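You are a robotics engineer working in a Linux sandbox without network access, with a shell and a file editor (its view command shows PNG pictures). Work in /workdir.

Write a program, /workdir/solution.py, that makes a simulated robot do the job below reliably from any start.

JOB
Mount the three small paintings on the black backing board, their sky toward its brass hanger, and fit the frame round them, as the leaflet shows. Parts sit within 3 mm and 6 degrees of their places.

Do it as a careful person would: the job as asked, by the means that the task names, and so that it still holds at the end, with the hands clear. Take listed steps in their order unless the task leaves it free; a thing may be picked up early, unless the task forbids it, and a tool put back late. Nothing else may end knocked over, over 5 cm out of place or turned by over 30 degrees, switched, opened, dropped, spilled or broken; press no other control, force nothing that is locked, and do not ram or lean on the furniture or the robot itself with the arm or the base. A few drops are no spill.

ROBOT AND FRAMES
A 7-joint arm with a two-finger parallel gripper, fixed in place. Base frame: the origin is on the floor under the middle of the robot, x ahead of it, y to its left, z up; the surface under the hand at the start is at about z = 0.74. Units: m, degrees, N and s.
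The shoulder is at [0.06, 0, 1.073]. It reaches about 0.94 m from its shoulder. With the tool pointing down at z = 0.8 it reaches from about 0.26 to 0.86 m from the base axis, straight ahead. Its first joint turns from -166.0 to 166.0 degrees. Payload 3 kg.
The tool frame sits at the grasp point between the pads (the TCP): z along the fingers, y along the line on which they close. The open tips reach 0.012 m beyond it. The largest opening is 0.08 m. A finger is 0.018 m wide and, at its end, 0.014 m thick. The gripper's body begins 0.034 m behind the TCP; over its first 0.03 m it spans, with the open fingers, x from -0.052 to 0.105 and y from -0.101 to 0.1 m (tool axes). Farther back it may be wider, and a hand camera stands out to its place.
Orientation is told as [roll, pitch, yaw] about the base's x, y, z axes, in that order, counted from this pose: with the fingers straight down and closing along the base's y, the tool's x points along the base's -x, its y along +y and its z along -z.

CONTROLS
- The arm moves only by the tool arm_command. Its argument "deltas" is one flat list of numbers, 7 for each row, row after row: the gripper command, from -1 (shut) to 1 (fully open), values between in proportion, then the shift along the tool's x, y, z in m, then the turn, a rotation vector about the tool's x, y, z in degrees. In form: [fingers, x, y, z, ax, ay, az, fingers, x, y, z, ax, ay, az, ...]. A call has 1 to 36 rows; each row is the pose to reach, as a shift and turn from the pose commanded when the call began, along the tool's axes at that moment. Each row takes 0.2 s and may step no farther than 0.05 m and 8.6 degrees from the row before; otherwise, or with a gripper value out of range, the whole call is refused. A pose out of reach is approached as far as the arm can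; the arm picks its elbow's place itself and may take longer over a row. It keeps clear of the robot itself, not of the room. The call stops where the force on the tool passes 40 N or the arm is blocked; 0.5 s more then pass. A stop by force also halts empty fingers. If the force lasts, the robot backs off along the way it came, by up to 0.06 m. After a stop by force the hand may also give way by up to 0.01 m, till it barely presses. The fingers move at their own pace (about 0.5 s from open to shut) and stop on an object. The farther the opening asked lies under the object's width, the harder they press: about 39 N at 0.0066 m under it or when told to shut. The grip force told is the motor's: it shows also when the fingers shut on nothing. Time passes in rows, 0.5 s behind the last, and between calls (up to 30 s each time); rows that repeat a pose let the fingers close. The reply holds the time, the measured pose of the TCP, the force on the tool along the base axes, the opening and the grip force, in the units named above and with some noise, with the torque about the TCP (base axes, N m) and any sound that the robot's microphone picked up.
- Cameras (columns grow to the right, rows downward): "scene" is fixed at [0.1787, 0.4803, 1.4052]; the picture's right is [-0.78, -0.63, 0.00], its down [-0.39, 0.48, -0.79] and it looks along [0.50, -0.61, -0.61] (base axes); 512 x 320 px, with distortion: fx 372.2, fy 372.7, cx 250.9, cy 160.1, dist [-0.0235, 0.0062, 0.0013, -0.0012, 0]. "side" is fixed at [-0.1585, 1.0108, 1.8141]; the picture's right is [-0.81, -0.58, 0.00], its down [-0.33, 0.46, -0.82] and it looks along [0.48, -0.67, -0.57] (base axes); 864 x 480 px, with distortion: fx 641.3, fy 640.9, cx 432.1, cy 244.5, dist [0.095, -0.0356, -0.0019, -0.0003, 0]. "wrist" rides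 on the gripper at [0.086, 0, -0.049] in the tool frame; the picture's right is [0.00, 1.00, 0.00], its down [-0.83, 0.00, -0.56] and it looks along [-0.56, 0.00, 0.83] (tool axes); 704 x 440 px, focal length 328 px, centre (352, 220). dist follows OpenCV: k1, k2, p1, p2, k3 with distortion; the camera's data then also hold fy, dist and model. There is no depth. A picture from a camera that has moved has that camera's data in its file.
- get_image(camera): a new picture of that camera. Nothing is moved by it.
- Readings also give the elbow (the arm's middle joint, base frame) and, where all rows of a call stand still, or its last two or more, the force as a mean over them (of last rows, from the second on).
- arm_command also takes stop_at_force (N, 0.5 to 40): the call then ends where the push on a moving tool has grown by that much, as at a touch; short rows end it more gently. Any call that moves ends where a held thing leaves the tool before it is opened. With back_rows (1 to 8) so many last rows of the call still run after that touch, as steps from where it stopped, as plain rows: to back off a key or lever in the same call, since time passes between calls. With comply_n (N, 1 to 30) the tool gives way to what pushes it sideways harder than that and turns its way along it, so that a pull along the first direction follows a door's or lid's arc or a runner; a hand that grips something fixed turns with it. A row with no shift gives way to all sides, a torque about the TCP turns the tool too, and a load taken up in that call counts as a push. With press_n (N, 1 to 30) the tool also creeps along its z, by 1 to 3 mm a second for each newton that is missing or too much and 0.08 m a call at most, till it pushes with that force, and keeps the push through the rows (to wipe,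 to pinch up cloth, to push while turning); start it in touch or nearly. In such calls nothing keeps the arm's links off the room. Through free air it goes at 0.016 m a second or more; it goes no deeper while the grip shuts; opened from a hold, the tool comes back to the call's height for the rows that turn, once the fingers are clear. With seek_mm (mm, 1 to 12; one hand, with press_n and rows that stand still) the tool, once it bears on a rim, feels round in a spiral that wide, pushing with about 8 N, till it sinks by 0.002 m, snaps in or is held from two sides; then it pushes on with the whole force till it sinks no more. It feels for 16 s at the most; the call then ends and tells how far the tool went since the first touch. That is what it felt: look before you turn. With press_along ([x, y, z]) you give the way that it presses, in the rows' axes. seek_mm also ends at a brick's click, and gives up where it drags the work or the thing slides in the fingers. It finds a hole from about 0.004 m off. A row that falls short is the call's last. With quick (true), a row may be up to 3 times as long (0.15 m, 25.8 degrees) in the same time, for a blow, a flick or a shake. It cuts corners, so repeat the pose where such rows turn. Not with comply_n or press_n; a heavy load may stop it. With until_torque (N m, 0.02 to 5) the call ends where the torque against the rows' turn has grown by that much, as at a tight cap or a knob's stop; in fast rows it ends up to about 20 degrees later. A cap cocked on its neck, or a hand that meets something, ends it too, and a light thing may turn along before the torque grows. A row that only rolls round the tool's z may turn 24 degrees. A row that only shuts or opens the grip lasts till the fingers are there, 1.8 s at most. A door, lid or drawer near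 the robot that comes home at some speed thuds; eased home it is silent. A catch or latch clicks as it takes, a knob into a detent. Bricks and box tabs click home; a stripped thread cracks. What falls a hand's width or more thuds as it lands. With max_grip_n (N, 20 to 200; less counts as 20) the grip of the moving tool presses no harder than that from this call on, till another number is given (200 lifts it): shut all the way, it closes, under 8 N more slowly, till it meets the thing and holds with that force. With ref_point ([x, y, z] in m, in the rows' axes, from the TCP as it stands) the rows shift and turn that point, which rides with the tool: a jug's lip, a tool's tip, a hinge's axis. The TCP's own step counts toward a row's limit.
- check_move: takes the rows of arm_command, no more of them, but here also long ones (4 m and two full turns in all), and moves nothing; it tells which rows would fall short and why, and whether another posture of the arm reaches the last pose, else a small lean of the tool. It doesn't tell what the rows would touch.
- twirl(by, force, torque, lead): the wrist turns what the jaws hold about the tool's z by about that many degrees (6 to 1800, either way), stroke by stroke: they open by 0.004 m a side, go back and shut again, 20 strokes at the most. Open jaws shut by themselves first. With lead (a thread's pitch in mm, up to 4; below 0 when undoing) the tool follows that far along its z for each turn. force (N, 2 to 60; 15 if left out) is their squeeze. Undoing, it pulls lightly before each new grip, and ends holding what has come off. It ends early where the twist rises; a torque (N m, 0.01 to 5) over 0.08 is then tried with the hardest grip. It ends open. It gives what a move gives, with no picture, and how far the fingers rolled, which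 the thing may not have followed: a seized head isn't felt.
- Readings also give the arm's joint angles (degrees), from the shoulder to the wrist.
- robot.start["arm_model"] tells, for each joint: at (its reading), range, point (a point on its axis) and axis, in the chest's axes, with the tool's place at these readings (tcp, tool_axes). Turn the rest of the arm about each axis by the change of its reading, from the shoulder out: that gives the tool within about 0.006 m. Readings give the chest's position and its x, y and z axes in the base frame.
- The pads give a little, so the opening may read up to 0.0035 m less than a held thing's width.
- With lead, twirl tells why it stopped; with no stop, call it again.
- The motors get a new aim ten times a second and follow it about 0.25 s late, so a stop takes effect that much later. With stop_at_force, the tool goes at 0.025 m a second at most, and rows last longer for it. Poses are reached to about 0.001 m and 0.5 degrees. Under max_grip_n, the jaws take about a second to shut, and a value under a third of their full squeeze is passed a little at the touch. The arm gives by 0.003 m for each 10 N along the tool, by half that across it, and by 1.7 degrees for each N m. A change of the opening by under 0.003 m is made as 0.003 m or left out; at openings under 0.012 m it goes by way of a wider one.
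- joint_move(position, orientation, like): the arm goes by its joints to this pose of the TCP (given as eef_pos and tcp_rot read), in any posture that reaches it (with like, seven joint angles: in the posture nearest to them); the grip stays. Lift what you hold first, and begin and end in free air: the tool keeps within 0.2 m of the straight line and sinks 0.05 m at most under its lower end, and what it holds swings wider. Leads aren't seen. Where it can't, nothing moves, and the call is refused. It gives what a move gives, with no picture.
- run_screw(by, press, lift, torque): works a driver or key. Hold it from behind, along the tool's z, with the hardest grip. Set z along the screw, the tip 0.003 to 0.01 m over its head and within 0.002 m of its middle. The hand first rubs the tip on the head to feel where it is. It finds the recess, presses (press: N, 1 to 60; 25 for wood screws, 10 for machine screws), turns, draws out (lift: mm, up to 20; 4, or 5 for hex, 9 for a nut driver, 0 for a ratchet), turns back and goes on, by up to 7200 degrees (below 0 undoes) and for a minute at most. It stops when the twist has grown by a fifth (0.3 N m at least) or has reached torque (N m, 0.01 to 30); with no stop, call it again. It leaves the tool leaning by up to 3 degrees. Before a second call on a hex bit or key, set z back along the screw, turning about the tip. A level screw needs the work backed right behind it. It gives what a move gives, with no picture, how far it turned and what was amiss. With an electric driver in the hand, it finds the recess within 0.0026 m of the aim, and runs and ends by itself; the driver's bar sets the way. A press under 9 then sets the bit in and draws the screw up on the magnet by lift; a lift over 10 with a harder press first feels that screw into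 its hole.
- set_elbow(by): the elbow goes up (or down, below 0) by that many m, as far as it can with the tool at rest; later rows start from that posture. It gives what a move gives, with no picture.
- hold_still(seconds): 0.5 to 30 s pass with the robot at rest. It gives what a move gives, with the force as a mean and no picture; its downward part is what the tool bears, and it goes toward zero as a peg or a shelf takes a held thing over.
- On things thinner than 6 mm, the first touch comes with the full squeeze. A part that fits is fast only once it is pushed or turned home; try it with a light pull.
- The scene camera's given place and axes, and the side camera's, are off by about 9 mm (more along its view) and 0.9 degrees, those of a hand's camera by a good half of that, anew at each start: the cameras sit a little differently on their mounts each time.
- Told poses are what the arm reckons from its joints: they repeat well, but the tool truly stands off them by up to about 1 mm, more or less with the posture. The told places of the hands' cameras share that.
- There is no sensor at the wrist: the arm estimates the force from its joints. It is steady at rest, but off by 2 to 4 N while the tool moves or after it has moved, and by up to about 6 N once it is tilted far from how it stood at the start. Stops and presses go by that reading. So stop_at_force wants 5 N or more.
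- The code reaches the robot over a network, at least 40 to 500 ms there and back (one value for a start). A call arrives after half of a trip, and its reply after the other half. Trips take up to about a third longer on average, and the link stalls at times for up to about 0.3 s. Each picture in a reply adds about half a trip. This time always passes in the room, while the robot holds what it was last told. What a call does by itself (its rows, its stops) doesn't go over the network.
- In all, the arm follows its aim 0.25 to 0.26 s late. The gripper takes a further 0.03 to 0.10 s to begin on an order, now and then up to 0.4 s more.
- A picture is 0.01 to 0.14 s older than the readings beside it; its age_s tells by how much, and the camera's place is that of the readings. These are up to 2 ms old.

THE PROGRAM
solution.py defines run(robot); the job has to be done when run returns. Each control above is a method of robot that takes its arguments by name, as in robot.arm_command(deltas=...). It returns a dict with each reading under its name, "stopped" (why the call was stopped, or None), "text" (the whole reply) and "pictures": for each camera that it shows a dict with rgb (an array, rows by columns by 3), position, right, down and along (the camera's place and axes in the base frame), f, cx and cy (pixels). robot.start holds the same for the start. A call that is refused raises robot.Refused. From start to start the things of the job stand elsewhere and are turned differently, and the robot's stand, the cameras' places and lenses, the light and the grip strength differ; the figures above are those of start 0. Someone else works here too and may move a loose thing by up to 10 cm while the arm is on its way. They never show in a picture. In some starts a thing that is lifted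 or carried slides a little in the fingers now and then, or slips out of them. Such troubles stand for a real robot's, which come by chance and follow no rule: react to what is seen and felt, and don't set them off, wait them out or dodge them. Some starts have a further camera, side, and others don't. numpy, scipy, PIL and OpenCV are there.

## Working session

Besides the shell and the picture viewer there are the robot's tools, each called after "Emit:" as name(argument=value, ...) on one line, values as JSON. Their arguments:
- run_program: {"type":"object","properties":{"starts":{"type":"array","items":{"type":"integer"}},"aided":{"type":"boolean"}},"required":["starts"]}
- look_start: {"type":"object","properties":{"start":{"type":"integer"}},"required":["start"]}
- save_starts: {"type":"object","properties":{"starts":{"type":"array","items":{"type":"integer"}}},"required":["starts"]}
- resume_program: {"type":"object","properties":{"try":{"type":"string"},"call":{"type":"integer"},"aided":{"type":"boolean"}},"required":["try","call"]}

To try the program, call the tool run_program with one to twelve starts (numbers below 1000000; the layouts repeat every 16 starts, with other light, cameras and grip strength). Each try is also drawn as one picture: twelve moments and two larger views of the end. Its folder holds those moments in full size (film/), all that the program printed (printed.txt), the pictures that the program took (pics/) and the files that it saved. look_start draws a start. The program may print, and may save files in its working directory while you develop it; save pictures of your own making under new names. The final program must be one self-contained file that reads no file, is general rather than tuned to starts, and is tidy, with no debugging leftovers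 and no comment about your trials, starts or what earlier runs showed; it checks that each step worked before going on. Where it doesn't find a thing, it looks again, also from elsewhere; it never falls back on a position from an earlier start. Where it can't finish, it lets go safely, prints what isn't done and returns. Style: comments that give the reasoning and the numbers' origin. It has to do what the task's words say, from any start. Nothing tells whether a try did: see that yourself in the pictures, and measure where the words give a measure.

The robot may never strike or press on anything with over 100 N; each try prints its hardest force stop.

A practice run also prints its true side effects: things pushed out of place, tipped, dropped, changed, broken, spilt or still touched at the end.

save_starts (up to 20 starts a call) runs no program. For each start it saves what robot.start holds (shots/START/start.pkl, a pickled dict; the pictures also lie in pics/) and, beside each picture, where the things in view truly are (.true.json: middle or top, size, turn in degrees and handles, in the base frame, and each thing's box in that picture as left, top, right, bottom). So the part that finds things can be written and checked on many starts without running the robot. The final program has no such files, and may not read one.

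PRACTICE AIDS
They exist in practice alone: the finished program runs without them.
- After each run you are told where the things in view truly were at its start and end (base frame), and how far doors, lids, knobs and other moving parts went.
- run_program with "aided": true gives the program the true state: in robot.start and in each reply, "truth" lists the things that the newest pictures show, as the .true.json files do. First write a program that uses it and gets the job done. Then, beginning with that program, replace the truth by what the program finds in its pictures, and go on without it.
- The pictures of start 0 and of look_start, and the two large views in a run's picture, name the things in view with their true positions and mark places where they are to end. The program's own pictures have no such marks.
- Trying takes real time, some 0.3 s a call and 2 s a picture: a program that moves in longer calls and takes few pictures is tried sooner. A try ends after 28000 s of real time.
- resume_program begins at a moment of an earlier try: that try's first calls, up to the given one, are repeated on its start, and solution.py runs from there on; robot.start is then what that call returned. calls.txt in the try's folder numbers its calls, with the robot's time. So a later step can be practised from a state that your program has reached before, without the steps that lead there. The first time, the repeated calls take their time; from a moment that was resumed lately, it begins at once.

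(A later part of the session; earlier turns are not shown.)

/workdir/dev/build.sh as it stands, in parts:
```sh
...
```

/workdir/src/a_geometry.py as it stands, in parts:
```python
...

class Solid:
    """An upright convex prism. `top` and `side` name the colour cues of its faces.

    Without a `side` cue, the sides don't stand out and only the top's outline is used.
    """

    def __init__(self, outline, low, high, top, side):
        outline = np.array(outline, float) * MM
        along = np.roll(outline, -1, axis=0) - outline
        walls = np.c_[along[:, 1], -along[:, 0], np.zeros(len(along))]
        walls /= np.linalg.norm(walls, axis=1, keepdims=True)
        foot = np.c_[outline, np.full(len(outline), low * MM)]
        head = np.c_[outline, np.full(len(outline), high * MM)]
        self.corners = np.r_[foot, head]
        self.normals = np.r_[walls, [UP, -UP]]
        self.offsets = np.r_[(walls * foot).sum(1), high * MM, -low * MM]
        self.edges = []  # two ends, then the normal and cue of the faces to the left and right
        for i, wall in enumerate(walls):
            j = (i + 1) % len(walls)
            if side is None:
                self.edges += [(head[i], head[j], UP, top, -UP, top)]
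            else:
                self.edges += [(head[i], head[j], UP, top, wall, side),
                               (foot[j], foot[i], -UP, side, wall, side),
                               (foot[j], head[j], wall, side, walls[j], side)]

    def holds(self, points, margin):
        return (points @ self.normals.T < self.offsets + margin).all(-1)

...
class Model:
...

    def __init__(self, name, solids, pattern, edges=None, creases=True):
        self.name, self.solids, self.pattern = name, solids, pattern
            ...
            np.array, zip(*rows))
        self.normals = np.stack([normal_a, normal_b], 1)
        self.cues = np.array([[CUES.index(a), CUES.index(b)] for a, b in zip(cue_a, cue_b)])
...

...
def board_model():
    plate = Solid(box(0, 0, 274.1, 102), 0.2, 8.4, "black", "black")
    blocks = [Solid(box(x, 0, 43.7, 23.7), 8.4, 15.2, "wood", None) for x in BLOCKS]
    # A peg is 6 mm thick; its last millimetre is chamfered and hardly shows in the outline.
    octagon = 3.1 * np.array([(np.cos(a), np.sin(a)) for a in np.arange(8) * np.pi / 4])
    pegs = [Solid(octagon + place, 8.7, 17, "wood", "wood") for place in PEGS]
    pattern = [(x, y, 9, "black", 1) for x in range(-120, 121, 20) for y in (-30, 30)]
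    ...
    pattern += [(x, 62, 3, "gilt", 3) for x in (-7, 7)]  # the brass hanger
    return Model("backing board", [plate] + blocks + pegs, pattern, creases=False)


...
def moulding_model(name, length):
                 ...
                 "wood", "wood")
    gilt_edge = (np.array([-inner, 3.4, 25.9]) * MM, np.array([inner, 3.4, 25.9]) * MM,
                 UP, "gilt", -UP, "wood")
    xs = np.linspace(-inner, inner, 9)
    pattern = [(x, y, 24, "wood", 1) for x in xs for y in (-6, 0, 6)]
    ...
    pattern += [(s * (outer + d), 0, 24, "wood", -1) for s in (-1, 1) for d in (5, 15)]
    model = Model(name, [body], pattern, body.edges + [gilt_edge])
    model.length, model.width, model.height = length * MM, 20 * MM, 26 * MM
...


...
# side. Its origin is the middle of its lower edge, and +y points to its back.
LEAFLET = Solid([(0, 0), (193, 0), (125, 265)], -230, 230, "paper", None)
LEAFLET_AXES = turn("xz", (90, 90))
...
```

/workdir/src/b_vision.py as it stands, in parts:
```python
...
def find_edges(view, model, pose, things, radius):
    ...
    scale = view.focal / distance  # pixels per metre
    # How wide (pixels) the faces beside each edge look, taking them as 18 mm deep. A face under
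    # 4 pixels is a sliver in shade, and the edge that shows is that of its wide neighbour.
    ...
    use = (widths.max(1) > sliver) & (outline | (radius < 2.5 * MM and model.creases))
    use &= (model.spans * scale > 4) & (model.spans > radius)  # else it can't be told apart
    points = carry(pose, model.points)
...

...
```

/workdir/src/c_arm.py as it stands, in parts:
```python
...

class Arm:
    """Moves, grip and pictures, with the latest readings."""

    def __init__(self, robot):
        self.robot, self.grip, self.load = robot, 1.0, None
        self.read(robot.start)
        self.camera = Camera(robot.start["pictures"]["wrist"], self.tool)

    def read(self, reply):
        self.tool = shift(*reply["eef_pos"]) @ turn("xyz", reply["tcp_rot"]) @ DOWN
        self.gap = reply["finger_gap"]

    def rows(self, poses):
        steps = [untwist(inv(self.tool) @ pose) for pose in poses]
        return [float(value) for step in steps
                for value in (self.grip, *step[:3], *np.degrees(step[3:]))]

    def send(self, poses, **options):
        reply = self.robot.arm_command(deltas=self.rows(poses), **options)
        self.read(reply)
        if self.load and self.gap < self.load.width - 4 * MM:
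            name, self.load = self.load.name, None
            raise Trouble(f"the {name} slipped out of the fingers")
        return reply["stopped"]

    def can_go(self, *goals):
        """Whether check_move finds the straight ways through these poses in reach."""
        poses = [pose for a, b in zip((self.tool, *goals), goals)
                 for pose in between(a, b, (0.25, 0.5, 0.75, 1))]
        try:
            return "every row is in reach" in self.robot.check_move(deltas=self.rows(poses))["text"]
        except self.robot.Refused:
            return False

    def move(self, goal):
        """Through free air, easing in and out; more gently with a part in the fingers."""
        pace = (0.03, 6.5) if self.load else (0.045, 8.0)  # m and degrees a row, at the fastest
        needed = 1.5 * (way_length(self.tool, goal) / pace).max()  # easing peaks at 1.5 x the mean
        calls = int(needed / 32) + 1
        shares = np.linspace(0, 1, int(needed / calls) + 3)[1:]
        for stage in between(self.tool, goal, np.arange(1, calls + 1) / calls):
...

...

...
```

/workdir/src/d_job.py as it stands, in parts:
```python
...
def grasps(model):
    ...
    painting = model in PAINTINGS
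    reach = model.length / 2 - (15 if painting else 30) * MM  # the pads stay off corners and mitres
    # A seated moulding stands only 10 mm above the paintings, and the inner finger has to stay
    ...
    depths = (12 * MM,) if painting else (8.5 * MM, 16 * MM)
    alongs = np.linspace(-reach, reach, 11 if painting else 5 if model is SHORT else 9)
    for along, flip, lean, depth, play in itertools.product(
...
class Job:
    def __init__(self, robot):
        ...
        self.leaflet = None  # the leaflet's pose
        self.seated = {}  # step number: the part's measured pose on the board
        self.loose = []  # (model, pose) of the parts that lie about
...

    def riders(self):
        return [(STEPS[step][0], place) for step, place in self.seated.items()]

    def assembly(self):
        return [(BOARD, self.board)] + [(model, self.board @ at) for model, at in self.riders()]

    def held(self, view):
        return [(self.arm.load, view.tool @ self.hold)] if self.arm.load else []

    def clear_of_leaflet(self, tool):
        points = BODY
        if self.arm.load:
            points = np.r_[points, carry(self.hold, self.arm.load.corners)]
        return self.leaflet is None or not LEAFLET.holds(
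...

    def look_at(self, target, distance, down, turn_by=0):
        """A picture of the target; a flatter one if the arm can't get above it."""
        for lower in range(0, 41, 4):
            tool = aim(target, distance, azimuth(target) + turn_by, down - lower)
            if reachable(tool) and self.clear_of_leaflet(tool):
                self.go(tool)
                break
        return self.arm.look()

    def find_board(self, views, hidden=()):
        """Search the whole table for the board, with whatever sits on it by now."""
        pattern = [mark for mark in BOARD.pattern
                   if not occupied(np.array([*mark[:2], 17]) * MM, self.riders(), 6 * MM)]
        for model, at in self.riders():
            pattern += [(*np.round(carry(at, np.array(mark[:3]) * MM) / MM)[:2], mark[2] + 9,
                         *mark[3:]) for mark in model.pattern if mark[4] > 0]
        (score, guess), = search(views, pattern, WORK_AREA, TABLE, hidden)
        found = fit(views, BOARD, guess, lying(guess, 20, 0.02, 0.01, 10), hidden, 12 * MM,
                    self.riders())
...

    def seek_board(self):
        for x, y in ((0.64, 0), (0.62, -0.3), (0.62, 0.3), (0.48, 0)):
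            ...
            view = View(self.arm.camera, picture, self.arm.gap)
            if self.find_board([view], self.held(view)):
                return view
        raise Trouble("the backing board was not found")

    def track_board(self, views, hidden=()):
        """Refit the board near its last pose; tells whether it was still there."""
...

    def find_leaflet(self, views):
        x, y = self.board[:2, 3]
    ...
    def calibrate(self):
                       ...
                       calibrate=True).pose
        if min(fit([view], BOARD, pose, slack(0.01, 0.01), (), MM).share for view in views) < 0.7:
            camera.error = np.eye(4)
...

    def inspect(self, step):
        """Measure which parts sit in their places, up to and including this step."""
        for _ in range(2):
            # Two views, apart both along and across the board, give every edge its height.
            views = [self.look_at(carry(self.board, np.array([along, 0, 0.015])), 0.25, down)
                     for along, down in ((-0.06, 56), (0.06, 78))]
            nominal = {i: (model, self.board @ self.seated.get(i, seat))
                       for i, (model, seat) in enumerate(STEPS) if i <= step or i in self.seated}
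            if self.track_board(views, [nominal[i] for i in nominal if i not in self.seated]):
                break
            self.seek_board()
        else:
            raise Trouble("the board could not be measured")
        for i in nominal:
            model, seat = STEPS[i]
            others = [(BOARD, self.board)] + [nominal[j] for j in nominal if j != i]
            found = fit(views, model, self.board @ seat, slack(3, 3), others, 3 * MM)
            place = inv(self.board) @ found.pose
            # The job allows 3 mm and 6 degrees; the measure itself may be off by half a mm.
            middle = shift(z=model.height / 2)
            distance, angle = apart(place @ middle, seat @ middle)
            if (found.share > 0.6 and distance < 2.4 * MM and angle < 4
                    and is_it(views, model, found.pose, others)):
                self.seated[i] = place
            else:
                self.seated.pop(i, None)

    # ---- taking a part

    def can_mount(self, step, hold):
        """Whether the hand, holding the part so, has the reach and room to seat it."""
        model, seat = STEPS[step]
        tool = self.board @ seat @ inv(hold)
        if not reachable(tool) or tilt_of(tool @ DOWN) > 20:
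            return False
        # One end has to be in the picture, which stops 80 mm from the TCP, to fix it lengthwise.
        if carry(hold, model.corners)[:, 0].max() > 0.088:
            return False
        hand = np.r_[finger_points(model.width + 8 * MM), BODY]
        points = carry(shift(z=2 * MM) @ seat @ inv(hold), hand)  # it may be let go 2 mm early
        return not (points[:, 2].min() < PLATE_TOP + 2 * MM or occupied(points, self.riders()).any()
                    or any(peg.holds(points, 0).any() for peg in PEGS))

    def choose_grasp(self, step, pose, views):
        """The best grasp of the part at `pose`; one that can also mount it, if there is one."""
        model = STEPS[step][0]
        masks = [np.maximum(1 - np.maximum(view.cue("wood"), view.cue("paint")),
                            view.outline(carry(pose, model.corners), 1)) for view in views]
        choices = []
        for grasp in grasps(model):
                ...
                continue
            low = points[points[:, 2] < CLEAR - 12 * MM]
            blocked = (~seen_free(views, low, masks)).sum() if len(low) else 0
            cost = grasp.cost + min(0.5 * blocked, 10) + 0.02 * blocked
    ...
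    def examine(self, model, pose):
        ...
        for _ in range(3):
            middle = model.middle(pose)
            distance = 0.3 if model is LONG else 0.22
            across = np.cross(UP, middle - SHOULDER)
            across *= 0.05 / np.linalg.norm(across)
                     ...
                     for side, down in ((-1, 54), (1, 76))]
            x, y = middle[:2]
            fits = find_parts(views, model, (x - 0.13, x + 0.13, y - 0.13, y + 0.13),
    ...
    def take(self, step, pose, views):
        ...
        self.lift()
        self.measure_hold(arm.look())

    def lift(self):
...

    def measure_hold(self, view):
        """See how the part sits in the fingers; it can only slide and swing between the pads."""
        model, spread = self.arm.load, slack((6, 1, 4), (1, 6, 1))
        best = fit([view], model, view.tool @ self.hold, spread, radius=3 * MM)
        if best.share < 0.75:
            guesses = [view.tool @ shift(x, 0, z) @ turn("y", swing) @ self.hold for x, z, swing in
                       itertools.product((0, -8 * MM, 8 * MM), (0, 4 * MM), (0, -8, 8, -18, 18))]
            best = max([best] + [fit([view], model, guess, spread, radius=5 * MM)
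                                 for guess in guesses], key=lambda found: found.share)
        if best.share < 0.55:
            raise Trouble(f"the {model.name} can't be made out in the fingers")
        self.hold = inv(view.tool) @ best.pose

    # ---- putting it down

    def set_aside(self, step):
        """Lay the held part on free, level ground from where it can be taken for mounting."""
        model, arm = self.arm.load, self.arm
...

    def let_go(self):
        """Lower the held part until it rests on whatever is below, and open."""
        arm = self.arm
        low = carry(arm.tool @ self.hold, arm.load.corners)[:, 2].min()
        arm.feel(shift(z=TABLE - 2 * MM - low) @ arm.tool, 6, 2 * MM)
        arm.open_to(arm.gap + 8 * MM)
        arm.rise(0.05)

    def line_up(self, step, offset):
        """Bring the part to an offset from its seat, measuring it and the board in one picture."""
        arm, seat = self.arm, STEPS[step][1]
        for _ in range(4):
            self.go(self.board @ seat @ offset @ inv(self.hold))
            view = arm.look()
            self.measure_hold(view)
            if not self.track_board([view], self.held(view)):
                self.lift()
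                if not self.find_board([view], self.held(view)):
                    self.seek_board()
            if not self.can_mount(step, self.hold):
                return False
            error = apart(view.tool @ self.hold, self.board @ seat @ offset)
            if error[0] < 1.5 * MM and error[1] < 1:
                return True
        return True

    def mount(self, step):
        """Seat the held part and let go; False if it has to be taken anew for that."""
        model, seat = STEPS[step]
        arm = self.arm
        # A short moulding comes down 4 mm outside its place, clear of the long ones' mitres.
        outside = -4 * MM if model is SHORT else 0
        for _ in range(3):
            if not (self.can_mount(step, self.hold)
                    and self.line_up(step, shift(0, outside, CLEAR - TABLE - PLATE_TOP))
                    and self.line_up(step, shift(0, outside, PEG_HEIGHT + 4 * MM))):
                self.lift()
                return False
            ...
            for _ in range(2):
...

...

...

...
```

View /tmp/a.png

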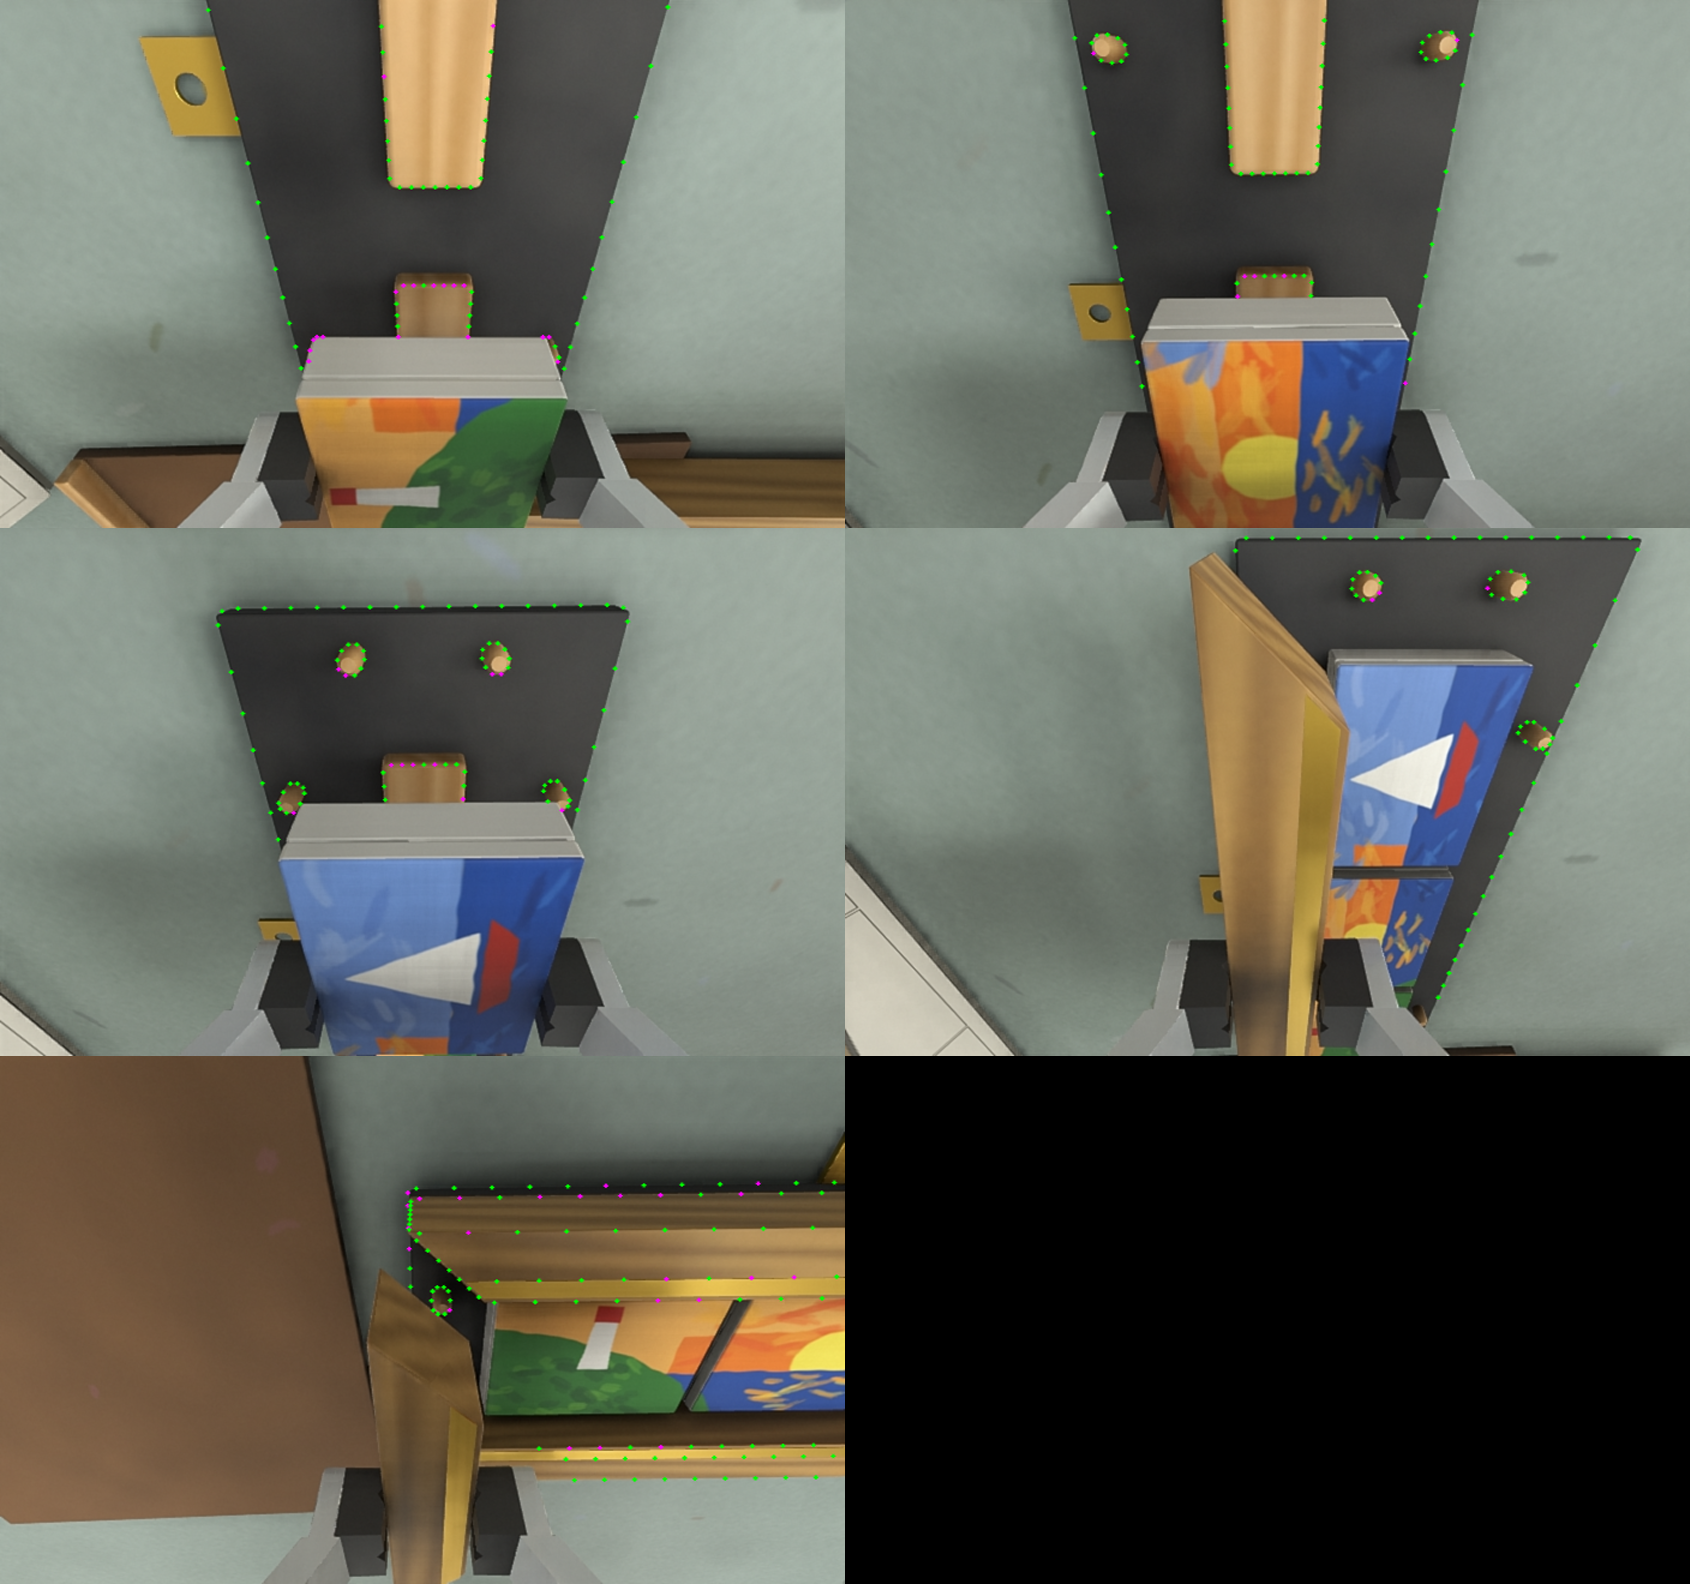

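```bash
cd /workdir && python - <<'E'
p='src/a_geometry.py'; s=open(p).read()
old=s[s.index('class Solid:'):s.index('    def holds(self, points, margin):')]
new='''class Solid:
    """An upright convex prism, given in mm. `top` and `side` name the colour cues of its faces.

    `creased` tells whether the edges between two visible faces show in a picture.
    """

    def __init__(self, outline, low, high, top, side, creased=True):
        outline = np.array(outline, float) * MM
        along = np.roll(outline, -1, axis=0) - outline
        walls = np.c_[along[:, 1], -along[:, 0], np.zeros(len(along))]
        walls /= np.linalg.norm(walls, axis=1, keepdims=True)
        foot = np.c_[outline, np.full(len(outline), low * MM)]
        head = np.c_[outline, np.full(len(outline), high * MM)]
        self.corners = np.r_[foot, head]
        self.normals = np.r_[walls, [UP, -UP]]
        self.offsets = np.r_[(walls * foot).sum(1), high * MM, -low * MM]
        self.creased, self.height = creased, (high - low) * MM
        self.edges = []  # two ends, then the normal and cue of the faces to the left and right
        for i, wall in enumerate(walls):
            j = (i + 1) % len(walls)
            self.edges += [(head[i], head[j], UP, top, wall, side),
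                           (foot[j], foot[i], -UP, side, wall, side),
                           (foot[j], head[j], wall, side, walls[j], side)]

'''
s=s.replace(old,new)
old=s[s.index('    def __init__(self, name, solids, pattern, edges=None'):s.index('        self.normals = np.stack([normal_a')]
new='''    def __init__(self, name, solids, pattern):
        self.name, self.solids, self.pattern = name, solids, pattern
        rows = []
        for solid in solids:
            for a, b, *faces in solid.edges:
                length = np.linalg.norm(b - a)
                # Corners are rounded and blurred, so the points keep 2.5 mm from them. The square
                # root keeps long edges from outvoting the short ones that fix the lengthwise place.
                spots = np.linspace(2.5 * MM, length - 2.5 * MM, int(1.5 * np.sqrt(length / MM)))
                rows += [(a + (b - a) * s / length, (b - a) / length, length, solid.height,
                          solid.creased, *faces) for s in (spots if length > 0.01 else [length / 2])]
        (self.points, self.tangents, self.spans, self.depths, self.creased,
         normal_a, cue_a, normal_b, cue_b) = map(np.array, zip(*rows))
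'''
s=s.replace(old,new)
s=s.replace('0.2, 8.4, "black", "black")','0.2, 8.4, "black", "black", creased=False)')
s=s.replace('8.4, 15.2, "wood", None)','8.6, 15.2, "wood", "wood")')
s=s.replace('8.7, 17, "wood", "wood")','8.7, 17, "wood", "wood", creased=False)')
s=s.replace('[plate] + blocks + pegs, pattern, creases=False)','[plate] + blocks + pegs, pattern)')
s=s.replace('''    gilt_edge = (np.array([-inner, 3.4, 25.9]) * MM, np.array([inner, 3.4, 25.9]) * MM,
                 UP, "gilt", -UP, "wood")
''','''    gilt_edge = grid((-inner, inner), (3.4,), (25.9,)) * MM
    body.edges.append((*gilt_edge, UP, "gilt", -UP, "wood"))
''')
s=s.replace('Model(name, [body], pattern, body.edges + [gilt_edge])','Model(name, [body], pattern)')
s=s.replace('-230, 230, "paper", None)','-230, 230, "paper", "paper")')
open(p,'w').write(s)
p='src/b_vision.py'; s=open(p).read()
old=s[s.index('    # How wide (pixels) the faces beside'):s.index('    use &= (model.spans')]
new='''    # How wide (pixels) the faces beside each edge look, taking them as deep as their solid is
    # high. A face under 4 pixels is a sliver in shade; the edge of its wide neighbour shows.
    facing = np.einsum("nfk,nk->nf", model.normals, sight) / distance[:, None]
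    widths = facing * (model.depths * scale)[:, None]
    sliver = 4 * model.creased
    front = widths.argmax(1)
    outline = (widths.min(1) < sliver) | (model.cues[:, 0] != model.cues[:, 1])
    use = ((widths.max(1) > sliver) | (facing.max(1) > 0.5)) & (outline | (model.creased & (radius < 2.5 * MM)))
'''
s=s.replace(old,new)
open(p,'w').write(s)
E
cat > dev/t_cal.py <<'E'
from lib import *
E={}
for s in STARTS:
    d=json.load(open(f'runs/006_start{s}/data.json')); B=[t for t in d['truth'] if t['name']=='backing board'][0]
    c=newcam(s); v=view(c,f'runs/006_start{s}/first.pkl'); t0=time.time()
    (sc,T),=search([v],BOARD.pattern,(.35,.9,-.5,.5),TABLE)
    V=[v]+[view(c,f'runs/006_start{s}/cal{y}.pkl') for y in (-90,0,90,170)]
    f0=fit([v],BOARD,T,lying(T,20,.02,.01,10),radius=12*MM); T=f0.pose
    for r in (20,4): T=fit(V,BOARD,T,lying(T,20,.02,.01,5),radius=r*MM,calibrate=True).pose
    e=untwist(c.error); E[s]=c.error
    print(s,round(sc,2),round(f0.share,2),show(T@shift(0,.011,0)),B['centre'],np.round(e[:3]*1e3,1),np.round(np.degrees(e[3:]),2),[round(float(fit([w],BOARD,T,slack(.01,.01),(),MM).share),2) for w in V], np.round(untwist(inv(CAL[s])@c.error)[:3]*1e3,1))
if len(sys.argv)>1: pickle.dump(E,open('dev/cal.pkl','wb'))
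E
python dev/t_cal.py; python /tmp/t4.py | grep saili
```

```text
17 0.99 0.98 (600.7,-144.7,740.0) yaw -89.6 tilt 0.0 [0.601, -0.144, 0.749] [-2.8  1.7 -5.1] [ 0.35  0.2  -0.55] [0.99, 0.97, 0.97, 0.92, 0.96] [-0.   0.2  0.1]
19 0.99 0.95 (709.4,-80.2,740.0) yaw -90.1 tilt 0.0 [0.71, -0.08, 0.749] [-7.9  1.5  6.8] [-0.11  0.04  0.01] [0.97, 0.98, 0.91, 0.9, 0.97] [-0.   0.   0.1]
21 0.99 0.96 (709.9,-181.0,740.0) yaw -90.0 tilt 0.0 [0.71, -0.18, 0.749] [-4.4  1.4  1.8] [0.02 0.14 0.39] [0.97, 0.95, 0.93, 0.94, 0.95] [-0. -0.  0.]
22 0.99 0.87 (660.4,-129.7,740.0) yaw -90.0 tilt 0.0 [0.66, -0.13, 0.749] [ 1.3 -1.9  4.7] [-0.11  0.27  0.13] [0.95, 0.61, 0.97, 0.95, 0.97] [ 0.  0. -0.]
23 0.99 0.95 (610.6,169.9,740.0) yaw -90.2 tilt 0.0 [0.61, 0.17, 0.749] [-4.1  1.4  2.3] [-0.13 -0.21 -0.08] [0.96, 0.91, 0.93, 0.93, 0.93] [0.  0.2 0. ]
24 0.99 0.84 (709.3,-180.0,740.0) yaw -89.8 tilt 0.0 [0.71, -0.18, 0.749] [ 0.6 -6.   1.1] [ 0.06  0.5  -0.48] [0.92, 0.94, 0.93, 0.95, 0.97] [-0.   0.2  0.1]
25 0.99 0.76 (599.9,-31.4,740.0) yaw 86.9 tilt 0.0 [0.6, -0.031, 0.749] [-0.3 -1.2  7.8] [-0.04  0.26 -0.01] [0.97, 0.94, 0.98, 0.94, 0.92] [-0.   0.2  0.1]
26 0.99 0.97 (610.3,171.2,740.0) yaw -90.2 tilt 0.0 [0.61, 0.17, 0.749] [-2.1  4.8 -1.8] [-0.18 -0.25  0.18] [0.97, 0.99, 0.95, 0.9, 0.92] [0.1 0.3 0. ]
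29 0.99 0.9 (600.5,158.6,740.0) yaw -92.9 tilt 0.0 [0.601, 0.157, 0.749] [-2.8 -1.2  7.2] [-0.39  0.11  0.57] [0.97, 0.98, 0.94, 0.93, 0.97] [0.  0.1 0. ]
31 0.99 0.82 (610.3,-78.4,740.0) yaw -89.5 tilt 0.0 [0.61, -0.08, 0.749] [ 1.9 -6.2  8.4] [-0.33 -0.37 -0.54] [0.95, 0.94, 0.98, 0.94, 0.97] [-0.1  0.2  0.1]
33 171 saili 0.80 -> 0.91  48 [ 589.7 -142.1] -89.9 was [0.4 0.1] alt [-0. -0.] free 0.91 [0.  0.1 0.2]
34 106 saili 0.88 -> 0.96  87 [600.1 -28. ] -90.0 was [-0.   0.1] alt [-0.  0.] free 0.96 [-0.   0.   0.2]
35 172 saili 0.86 -> 0.93  55 [702.5 -73.2] -90.3 was [-0.1  0.1] alt [-0.  0.] free 0.95 [-0.  0.  0.]
36 108 saili 0.89 -> 0.98  48 [ 598.4 -129.5] -89.8 was [-0.   0.1] alt [-0. -0.] free 0.98 [-0.  0.  0.]
```

```bash
cd /workdir && python - <<'E'
p='src/c_arm.py'; s=open(p).read()
s=s[:s.index('class Arm:')]+'''class Arm:
    """Moves, grip and pictures, with the latest readings.

    The tool's pose as told with a picture differs from the arm's reading by up to a millimetre,
    depending on the posture. Things are measured in pictures, so `skew` converts to that.
    """

    def __init__(self, robot):
        self.robot, self.grip, self.load = robot, 1.0, None
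        self.skew = np.eye(4)
        self.read(robot.start)
        self.command = self.reading
        self.camera = Camera(robot.start["pictures"]["wrist"], self.reading)

    @property
    def tool(self):
        return self.reading @ self.skew

    def read(self, reply):
        self.reading = shift(*reply["eef_pos"]) @ turn("xyz", reply["tcp_rot"]) @ DOWN
        self.gap, self.elbow = reply["finger_gap"], reply["elbow"][2]

    def rows(self, poses):
        steps = [untwist(inv(self.command) @ pose @ inv(self.skew)) for pose in poses]
        return [float(value) for step in steps
                for value in (self.grip, *step[:3], *np.degrees(step[3:]))]

    def send(self, poses, **options):
        reply = self.robot.arm_command(deltas=self.rows(poses), **options)
        self.read(reply)
        # Rows count from the commanded pose, which the reply doesn't tell. The joints stick within
        # 0.5 mm of it, so it is reckoned here and only drawn gently toward the reading.
        sent = poses[-1] @ inv(self.skew)
        distance, angle = apart(sent, self.reading)
        trust = 1 if reply["stopped"] or distance > 2 * MM or angle > 1.2 else 0.2
        self.command = sent @ twist(trust * untwist(inv(sent) @ self.reading))
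        if self.load and self.gap < self.load.width - 4 * MM:
            name, self.load = self.load.name, None
            raise Trouble(f"the {name} slipped out of the fingers")
        return reply["stopped"]

    def can_go(self, *goals):
        """Whether check_move finds the straight ways through these poses in reach."""
        poses = [pose for a, b in zip((self.tool, *goals), goals)
                 for pose in between(a, b, np.linspace(0, 1, 9)[1:])]
        try:
            return "every row is in reach" in self.robot.check_move(deltas=self.rows(poses))["text"]
        except self.robot.Refused:
            return False

    def raise_elbow(self):
        """The elbow sinks as the wrist turns to and fro, and a low elbow fouls the robot's body."""
        self.read(self.robot.set_elbow(by=0.3))
        self.command = self.reading

    def move(self, goal, retry=True):
        """Through free air, easing in and out; more gently with a part in the fingers."""
        pace = (0.03, 6.5) if self.load else (0.045, 8.0)  # m and degrees a row, at the fastest
        needed = 1.5 * (way_length(self.tool, goal) / pace).max()  # easing peaks at 1.5 x the mean
        calls = int(needed / 32) + 1
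        shares = np.linspace(0, 1, int(needed / calls) + 3)[1:]
        for stage in between(self.tool, goal, np.arange(1, calls + 1) / calls):
            poses = between(self.tool, stage, shares ** 2 * (3 - 2 * shares))
            if self.send(poses + [stage]):  # the repeated row lets the arm settle
                raise Trouble("the arm met something on its way")
            distance, angle = apart(self.tool, stage)
            if distance > 6 * MM or angle > 3:
                if not retry:
                    raise Trouble("a pose was out of reach")
                self.raise_elbow()
                return self.move(goal, False)

    def feel(self, goal, force=8, step=1.5 * MM):
        """Toward the goal until something pushes back with `force` N; tells if it did."""
        count = int(min(apart(self.tool, goal)[0] / step, 35)) + 1
        poses = between(self.tool, goal, np.arange(1, count + 1) / count)
        return bool(self.send(poses, stop_at_force=force))

    def open_to(self, gap):
        self.grip, self.load = float(np.clip(gap / 0.04 - 1, -1, 1)), None
        self.send([self.command @ self.skew] * 2)

    def rise(self, height):
        self.move(shift(z=height) @ self.tool)

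    def picture(self):
        return self.robot.get_image(camera="wrist")["pictures"]["wrist"]

    def look(self):
        view = View(self.camera, self.picture(), self.gap)
        self.skew = inv(self.reading) @ view.tool
        return view


'''
open(p,'w').write(s)

p='src/d_job.py'; s=open(p).read()
def rep(a,b,new):
    global s
    i=s.index(a); j=s.index(b,i); s=s[:i]+new+s[j:]
s=s.replace('reach = model.length / 2 - (15 if painting else 30) * MM','reach = model.length / 2 - (19 if painting else 30) * MM')
s=s.replace('11 if painting else 5 if model is SHORT else 9','5 if model is SHORT else 9')
s=s.replace("self.seated = {}  # step number: the part's measured pose on the board","self.seated = set()  # the steps whose parts have been seen in their places")
rep('    def riders(self):','    def held(self, view):','''    def riders(self):
        return [STEPS[step] for step in sorted(self.seated)]

    def assembly(self):
        return [(BOARD, self.board)] + [(model, self.board @ at) for model, at in self.riders()]

    def meets_assembly(self, points):
        """Which points lie in the board, its pegs or a seated part, or within 1 mm of the board."""
        local = carry(inv(self.board), points)
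        return occupied(local, self.riders()) | np.any(
            [solid.holds(local, 1.5 * MM) for solid in BOARD.solids], axis=0)

''')
s=s.replace('''        points = BODY
        if self.arm.load:''','''        points = np.r_[BODY, finger_corners(0.08, 1), finger_corners(0.08, -1)]
        if self.arm.load:''')
rep('    def look_at(self','    def find_board(','''    def look_at(self, target, distance, down, turn_by=0):
        """A picture of the target; from nearer the robot if the arm can't get there."""
        outward = turn("z", azimuth(target))[:3, 0]
        for back in (0, 0.02, -0.02, 0.04, -0.04, 0.06, -0.06, 0.09, -0.09, 0.12, 0.16, 0.2):
            tool = aim(target - back * outward, distance, azimuth(target) + turn_by, down)
            if reachable(tool) and self.clear_of_leaflet(tool):
                self.go(tool)
                break
        return self.arm.look()

    def look_twice(self, target, distance, apart_by):
        """Two views, apart both along and across the line of sight: each edge gets its height."""
        across = turn("z", azimuth(target))[:3, 1] * apart_by / 2
        return [self.look_at(target - across, distance, 52),
                self.look_at(target + across, distance, 84)]

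''')
rep('        found = fit(views, BOARD, guess, lying(guess, 20, 0.02','    def seek_board','''        # The height is left free, as the camera may not be calibrated yet.
        found = fit(views, BOARD, guess, lying(guess, 20, 5, 0.5, 10), hidden, 12 * MM,
                    self.riders())
        if score > 0.7 and found.share > 0.6:
            self.board = flat(*found.pose[:2, 3], TABLE, yaw_of(found.pose))
            return True
        return False

''')
s=s.replace('def find_board(self, views, hidden=()):','def find_board(self, views):').replace('WORK_AREA, TABLE, hidden)','WORK_AREA, TABLE)').replace('lying(guess, 20, 5, 0.5, 10), hidden, 12 * MM,\n                    self.riders())','lying(guess, 20, 5, 0.5, 10), (), 12 * MM, self.riders())').replace('self.find_board([view], self.held(view)):\n                return view','self.find_board([view]):\n                return view')
rep('    def track_board(','    def find_leaflet','''    def track_board(self, views, hidden=(), radius=5 * MM):
        """Refit the board near its last pose; tells whether it was still there.

        Mouldings sit on their pegs within 0.4 mm and count as part of the board. Paintings have
        1.2 mm of play, so they only hide it.
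        """
        guess = flat(*self.board[:2, 3], TABLE, yaw_of(self.board))
        paintings = [part for part in self.assembly() if part[0] in PAINTINGS]
        found = fit(views, BOARD, guess, lying(guess, 3, 0.05, 0.01, 1), [*hidden, *paintings],
                    radius, [part for part in self.riders() if part[0] not in PAINTINGS])
        if found.share > 0.6:
            self.board = found.pose
        return found.share > 0.6

''')
s=s.replace('for view in views) < 0.7:','for view in views) < 0.5:')
rep('    def inspect(self, step):','    # ---- taking a part','''    def inspect(self, step):
        """Measure which parts sit in their places, up to and including this step."""
        steps = self.seated | set(range(step + 1))
        for apart_by in (0.12, -0.12, 0.16):
            views = self.look_twice(self.board[:3, 3] + 0.015 * UP, 0.25, apart_by)
            expected = [(STEPS[i][0], self.board @ STEPS[i][1]) for i in steps - self.seated]
            if not self.track_board(views, expected, 10 * MM):
                self.seek_board()
                continue
            sitting = {i for i in steps if self.sits(i, views, steps)}
            if sitting >= self.seated or apart_by > 0.12:  # a seated part gets a second look
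                self.seated = sitting
                return
        raise Trouble("the board could not be measured")

    def sits(self, step, views, steps):
        model, seat = STEPS[step]
        others = [(BOARD, self.board)] + [(STEPS[i][0], self.board @ STEPS[i][1])
                                          for i in steps - {step}]
        found = fit(views, model, self.board @ seat, slack(3, 3), others, 3 * MM)
        error = inv(self.board @ seat) @ found.pose
        # The job allows 3 mm and 6 degrees. Down on its block or pegs, a part is within 1.2 mm
        # and 3 degrees; if it isn't down, one end at least stands 7 mm too high.
        raised = (carry(error, model.corners) - model.corners)[:, 2].max()
        return (found.share > 0.55 and raised < 3 * MM and np.hypot(*error[:2, 3]) < 2.7 * MM
                and abs(yaw_of(error)) < 5 and is_it(views, model, found.pose, others))

''')
rep('    def can_mount(','    def choose_grasp(','''    def can_mount(self, step, hold):
        """Whether the hand, holding the part so, has the reach and room to seat it."""
        model, seat = STEPS[step]
        tool = self.board @ seat @ inv(hold)
        ends = carry(hold, model.corners)[:, 0]
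        # One end has to be in the picture, which stops 88 mm from the TCP, to fix it lengthwise.
        # And the pads, 9 mm to either side of the TCP, have to lie wholly on the part.
        if not (9 * MM < ends.max() < 88 * MM and ends.min() < -9 * MM):
            return False
        hand = np.r_[finger_points(model.width + 8 * MM), BODY]
        early = shift(z=1.5 * MM) @ tool  # it may be let go that much above its seat
        return (reachable(tool) and tilt_of(tool @ DOWN) < 20
                and not self.meets_assembly(carry(early, hand)).any())

''')
s=s.replace('''        masks = [np.maximum(1 - np.maximum(view.cue("wood"), view.cue("paint")),
                            view.outline(carry(pose, model.corners), 1)) for view in views]
''','''        # Wood and paint mark what is in the way, except where the exact shape is known.
        exact = [carry(at, thing.corners) for thing, at in [(model, pose)] + self.assembly()]
        masks = [np.max([1 - np.maximum(view.cue("wood"), view.cue("paint"))]
                        + [view.outline(corners, 1) for corners in exact], axis=0) for view in views]
''')
s=s.replace('blocked = (~seen_free(views, low, masks)).sum() if len(low) else 0','blocked = (~seen_free(views, low, masks) | self.meets_assembly(low)).sum()')
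s=s.replace('low = points[points[:, 2] < CLEAR - 12 * MM]','low = points[points[:, 2] < max(CLEAR - 12 * MM, points[:, 2].min() + 0.01)]')
rep('''            middle = model.middle(pose)
            distance''','            x, y = middle[:2]','''            middle = model.middle(pose)
            views = self.look_twice(middle, 0.3 if model is LONG else 0.22, 0.1)
''')
rep('    def measure_hold(','    # ---- putting it down','''    def measure_hold(self, view):
        """See how the part sits in the fingers; it can only slide and swing between the pads."""
        model, spread = self.arm.load, slack((6, 1, 4), (1, 6, 1))
        best = fit([view], model, view.tool @ self.hold, spread, self.assembly(), 3 * MM)
        if best.share < 0.8:
            guesses = [view.tool @ shift(x * MM, 0, z * MM) @ turn("y", swing) @ self.hold
                       for x in (0, -8, 8, -16, 16) for z in (0, 4) for swing in (0, -8, 8, -18, 18)]
            fits = [fit([view], model, guess, spread, self.assembly(), 5 * MM) for guess in guesses]
            # By hits, not share alone: a pose with its end out of the picture has little to miss.
            rival = max(fits, key=lambda found: found.hits * found.share)
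            if rival.hits * rival.share > 1.15 * best.hits * best.share:
                best = rival
        if best.share < 0.5:
            raise Trouble(f"the {model.name} can't be made out in the fingers")
        self.hold = inv(view.tool) @ best.pose

''')
rep('    def let_go(self):','    # ---- the whole','''    def let_go(self):
        """Lower the held part until it rests on whatever is below, and open."""
        arm = self.arm
        low = carry(arm.tool @ self.hold, arm.load.corners)[:, 2].min()
        if low > CLEAR + 0.01:
            arm.rise(CLEAR - low)
            low = CLEAR
        arm.feel(shift(z=TABLE - 2 * MM - low) @ arm.tool, 6, 2 * MM)
        self.release()

    def release(self):
        self.arm.open_to(self.arm.gap + 8 * MM)
        self.arm.rise(0.05)

    def line_up(self, step, offset):
        """Bring the part to an offset from its seat, measuring it and the board in one picture."""
        arm, seat = self.arm, STEPS[step][1]
        for _ in range(4):
            if not self.can_mount(step, self.hold):
                return False
            self.go(self.board @ seat @ offset @ inv(self.hold))
            view = arm.look()
            self.measure_hold(view)
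            if not self.track_board([view], self.held(view)):
                raise Trouble("the board is not where it was")
            distance, angle = apart(view.tool @ self.hold, self.board @ seat @ offset)
            if distance < 2 * MM and angle < 1.5:
                return self.can_mount(step, self.hold)
        return False

    def mount(self, step):
        """Seat the held part and let go; False if it has to be taken anew for that."""
        model, seat = STEPS[step]
        arm = self.arm
        # A short moulding comes down 4 mm outside its place, clear of the long ones' mitres.
        outside = -4 * MM if model is SHORT else 0
        # The parts drop in from about 1.2 mm off. If one catches, the next try is aimed beside.
        for x, y in ((0, 0), (0, 0), (0, 1), (0, -1), (1, 0), (-1, 0)):
            if not (self.line_up(step, shift(0, outside, CLEAR - TABLE - PLATE_TOP))
                    and self.line_up(step, shift(0, outside, PEG_HEIGHT + 4 * MM))):
                break
            goal = self.board @ seat @ shift(x * MM, y * MM) @ inv(self.hold)
            arm.move(shift(z=PEG_HEIGHT + 2 * MM) @ goal)
            arm.feel(shift(z=-1.5 * MM) @ goal)
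            # A part that has caught on a peg or block stands 7 mm high at that end, so at least
            # half of that in its middle. It may have swung in the fingers, so it is measured anew.
            self.measure_hold(arm.look())
            if (arm.tool @ self.hold)[2, 3] < TABLE + PLATE_TOP + 2.5 * MM:
                self.release()
                return True
            self.lift()
        self.lift()
        return False

''')
s=s.replace('''            self.arm.open_to(0.08)
            pose, views = self.examine(model, pose)''','''            self.arm.open_to(0.08)
            if self.arm.elbow < 1.2:
                self.arm.raise_elbow()
            pose, views = self.examine(model, pose)''')
s=s.replace('''        if arm.load:
            self.let_go()
        elif''','''        if arm.load:
            try:
                self.lift()
                self.set_aside()
            except Trouble:
                if arm.load:
                    self.let_go()
        elif''')
s=s.replace('def set_aside(self, step):','def set_aside(self):').replace('self.set_aside(step)','self.set_aside()')
s=s.replace('''                self.measure_hold(arm.look())
                arm.move(shift(z=0.015) @ place @ inv(self.hold))''','''                self.measure_hold(arm.look())
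                arm.move(shift(z=0.02) @ place @ inv(self.hold))''')
open(p,'w').write(s)

p='src/z_debug.py'; s=open(p).read()
s=s.replace("""'; '.join(f'{i}:{rel(inv(STEPS[i][1]) @ p)}' for i, p in s.seated.items())""","f'{sorted(s.seated)} board {show(s.board)}'")
s=s.replace("""    if radius < 11*MM or model is BOARD: log(""","""    if (radius < 11*MM and not (radius == 5*MM and model is not BOARD)) or model is BOARD: log(""")
s=s.replace("""f'{f.share:.2f}', show""","""f'{f.share:.2f} {f.hits}', show""")
s=s.replace("""lambda s, r, v: rel(inv(s.hold) @ DOWN))""","""lambda s, r, v: rel(inv(s.hold) @ DOWN @ (turn('z', 180) if s.hold[0, 0] > 0 else np.eye(4))) + ' part ' + show(v.tool @ s.hold))""")
s=s.replace("""            elif n == 'check_move'""","""            elif n == 'set_elbow': log('  elbow', o['elbow'], o['eef_pos'])
            elif n == 'check_move'""")
open(p,'w').write(s)
E
dev/build.sh
```

```text
1255 solution.py
```

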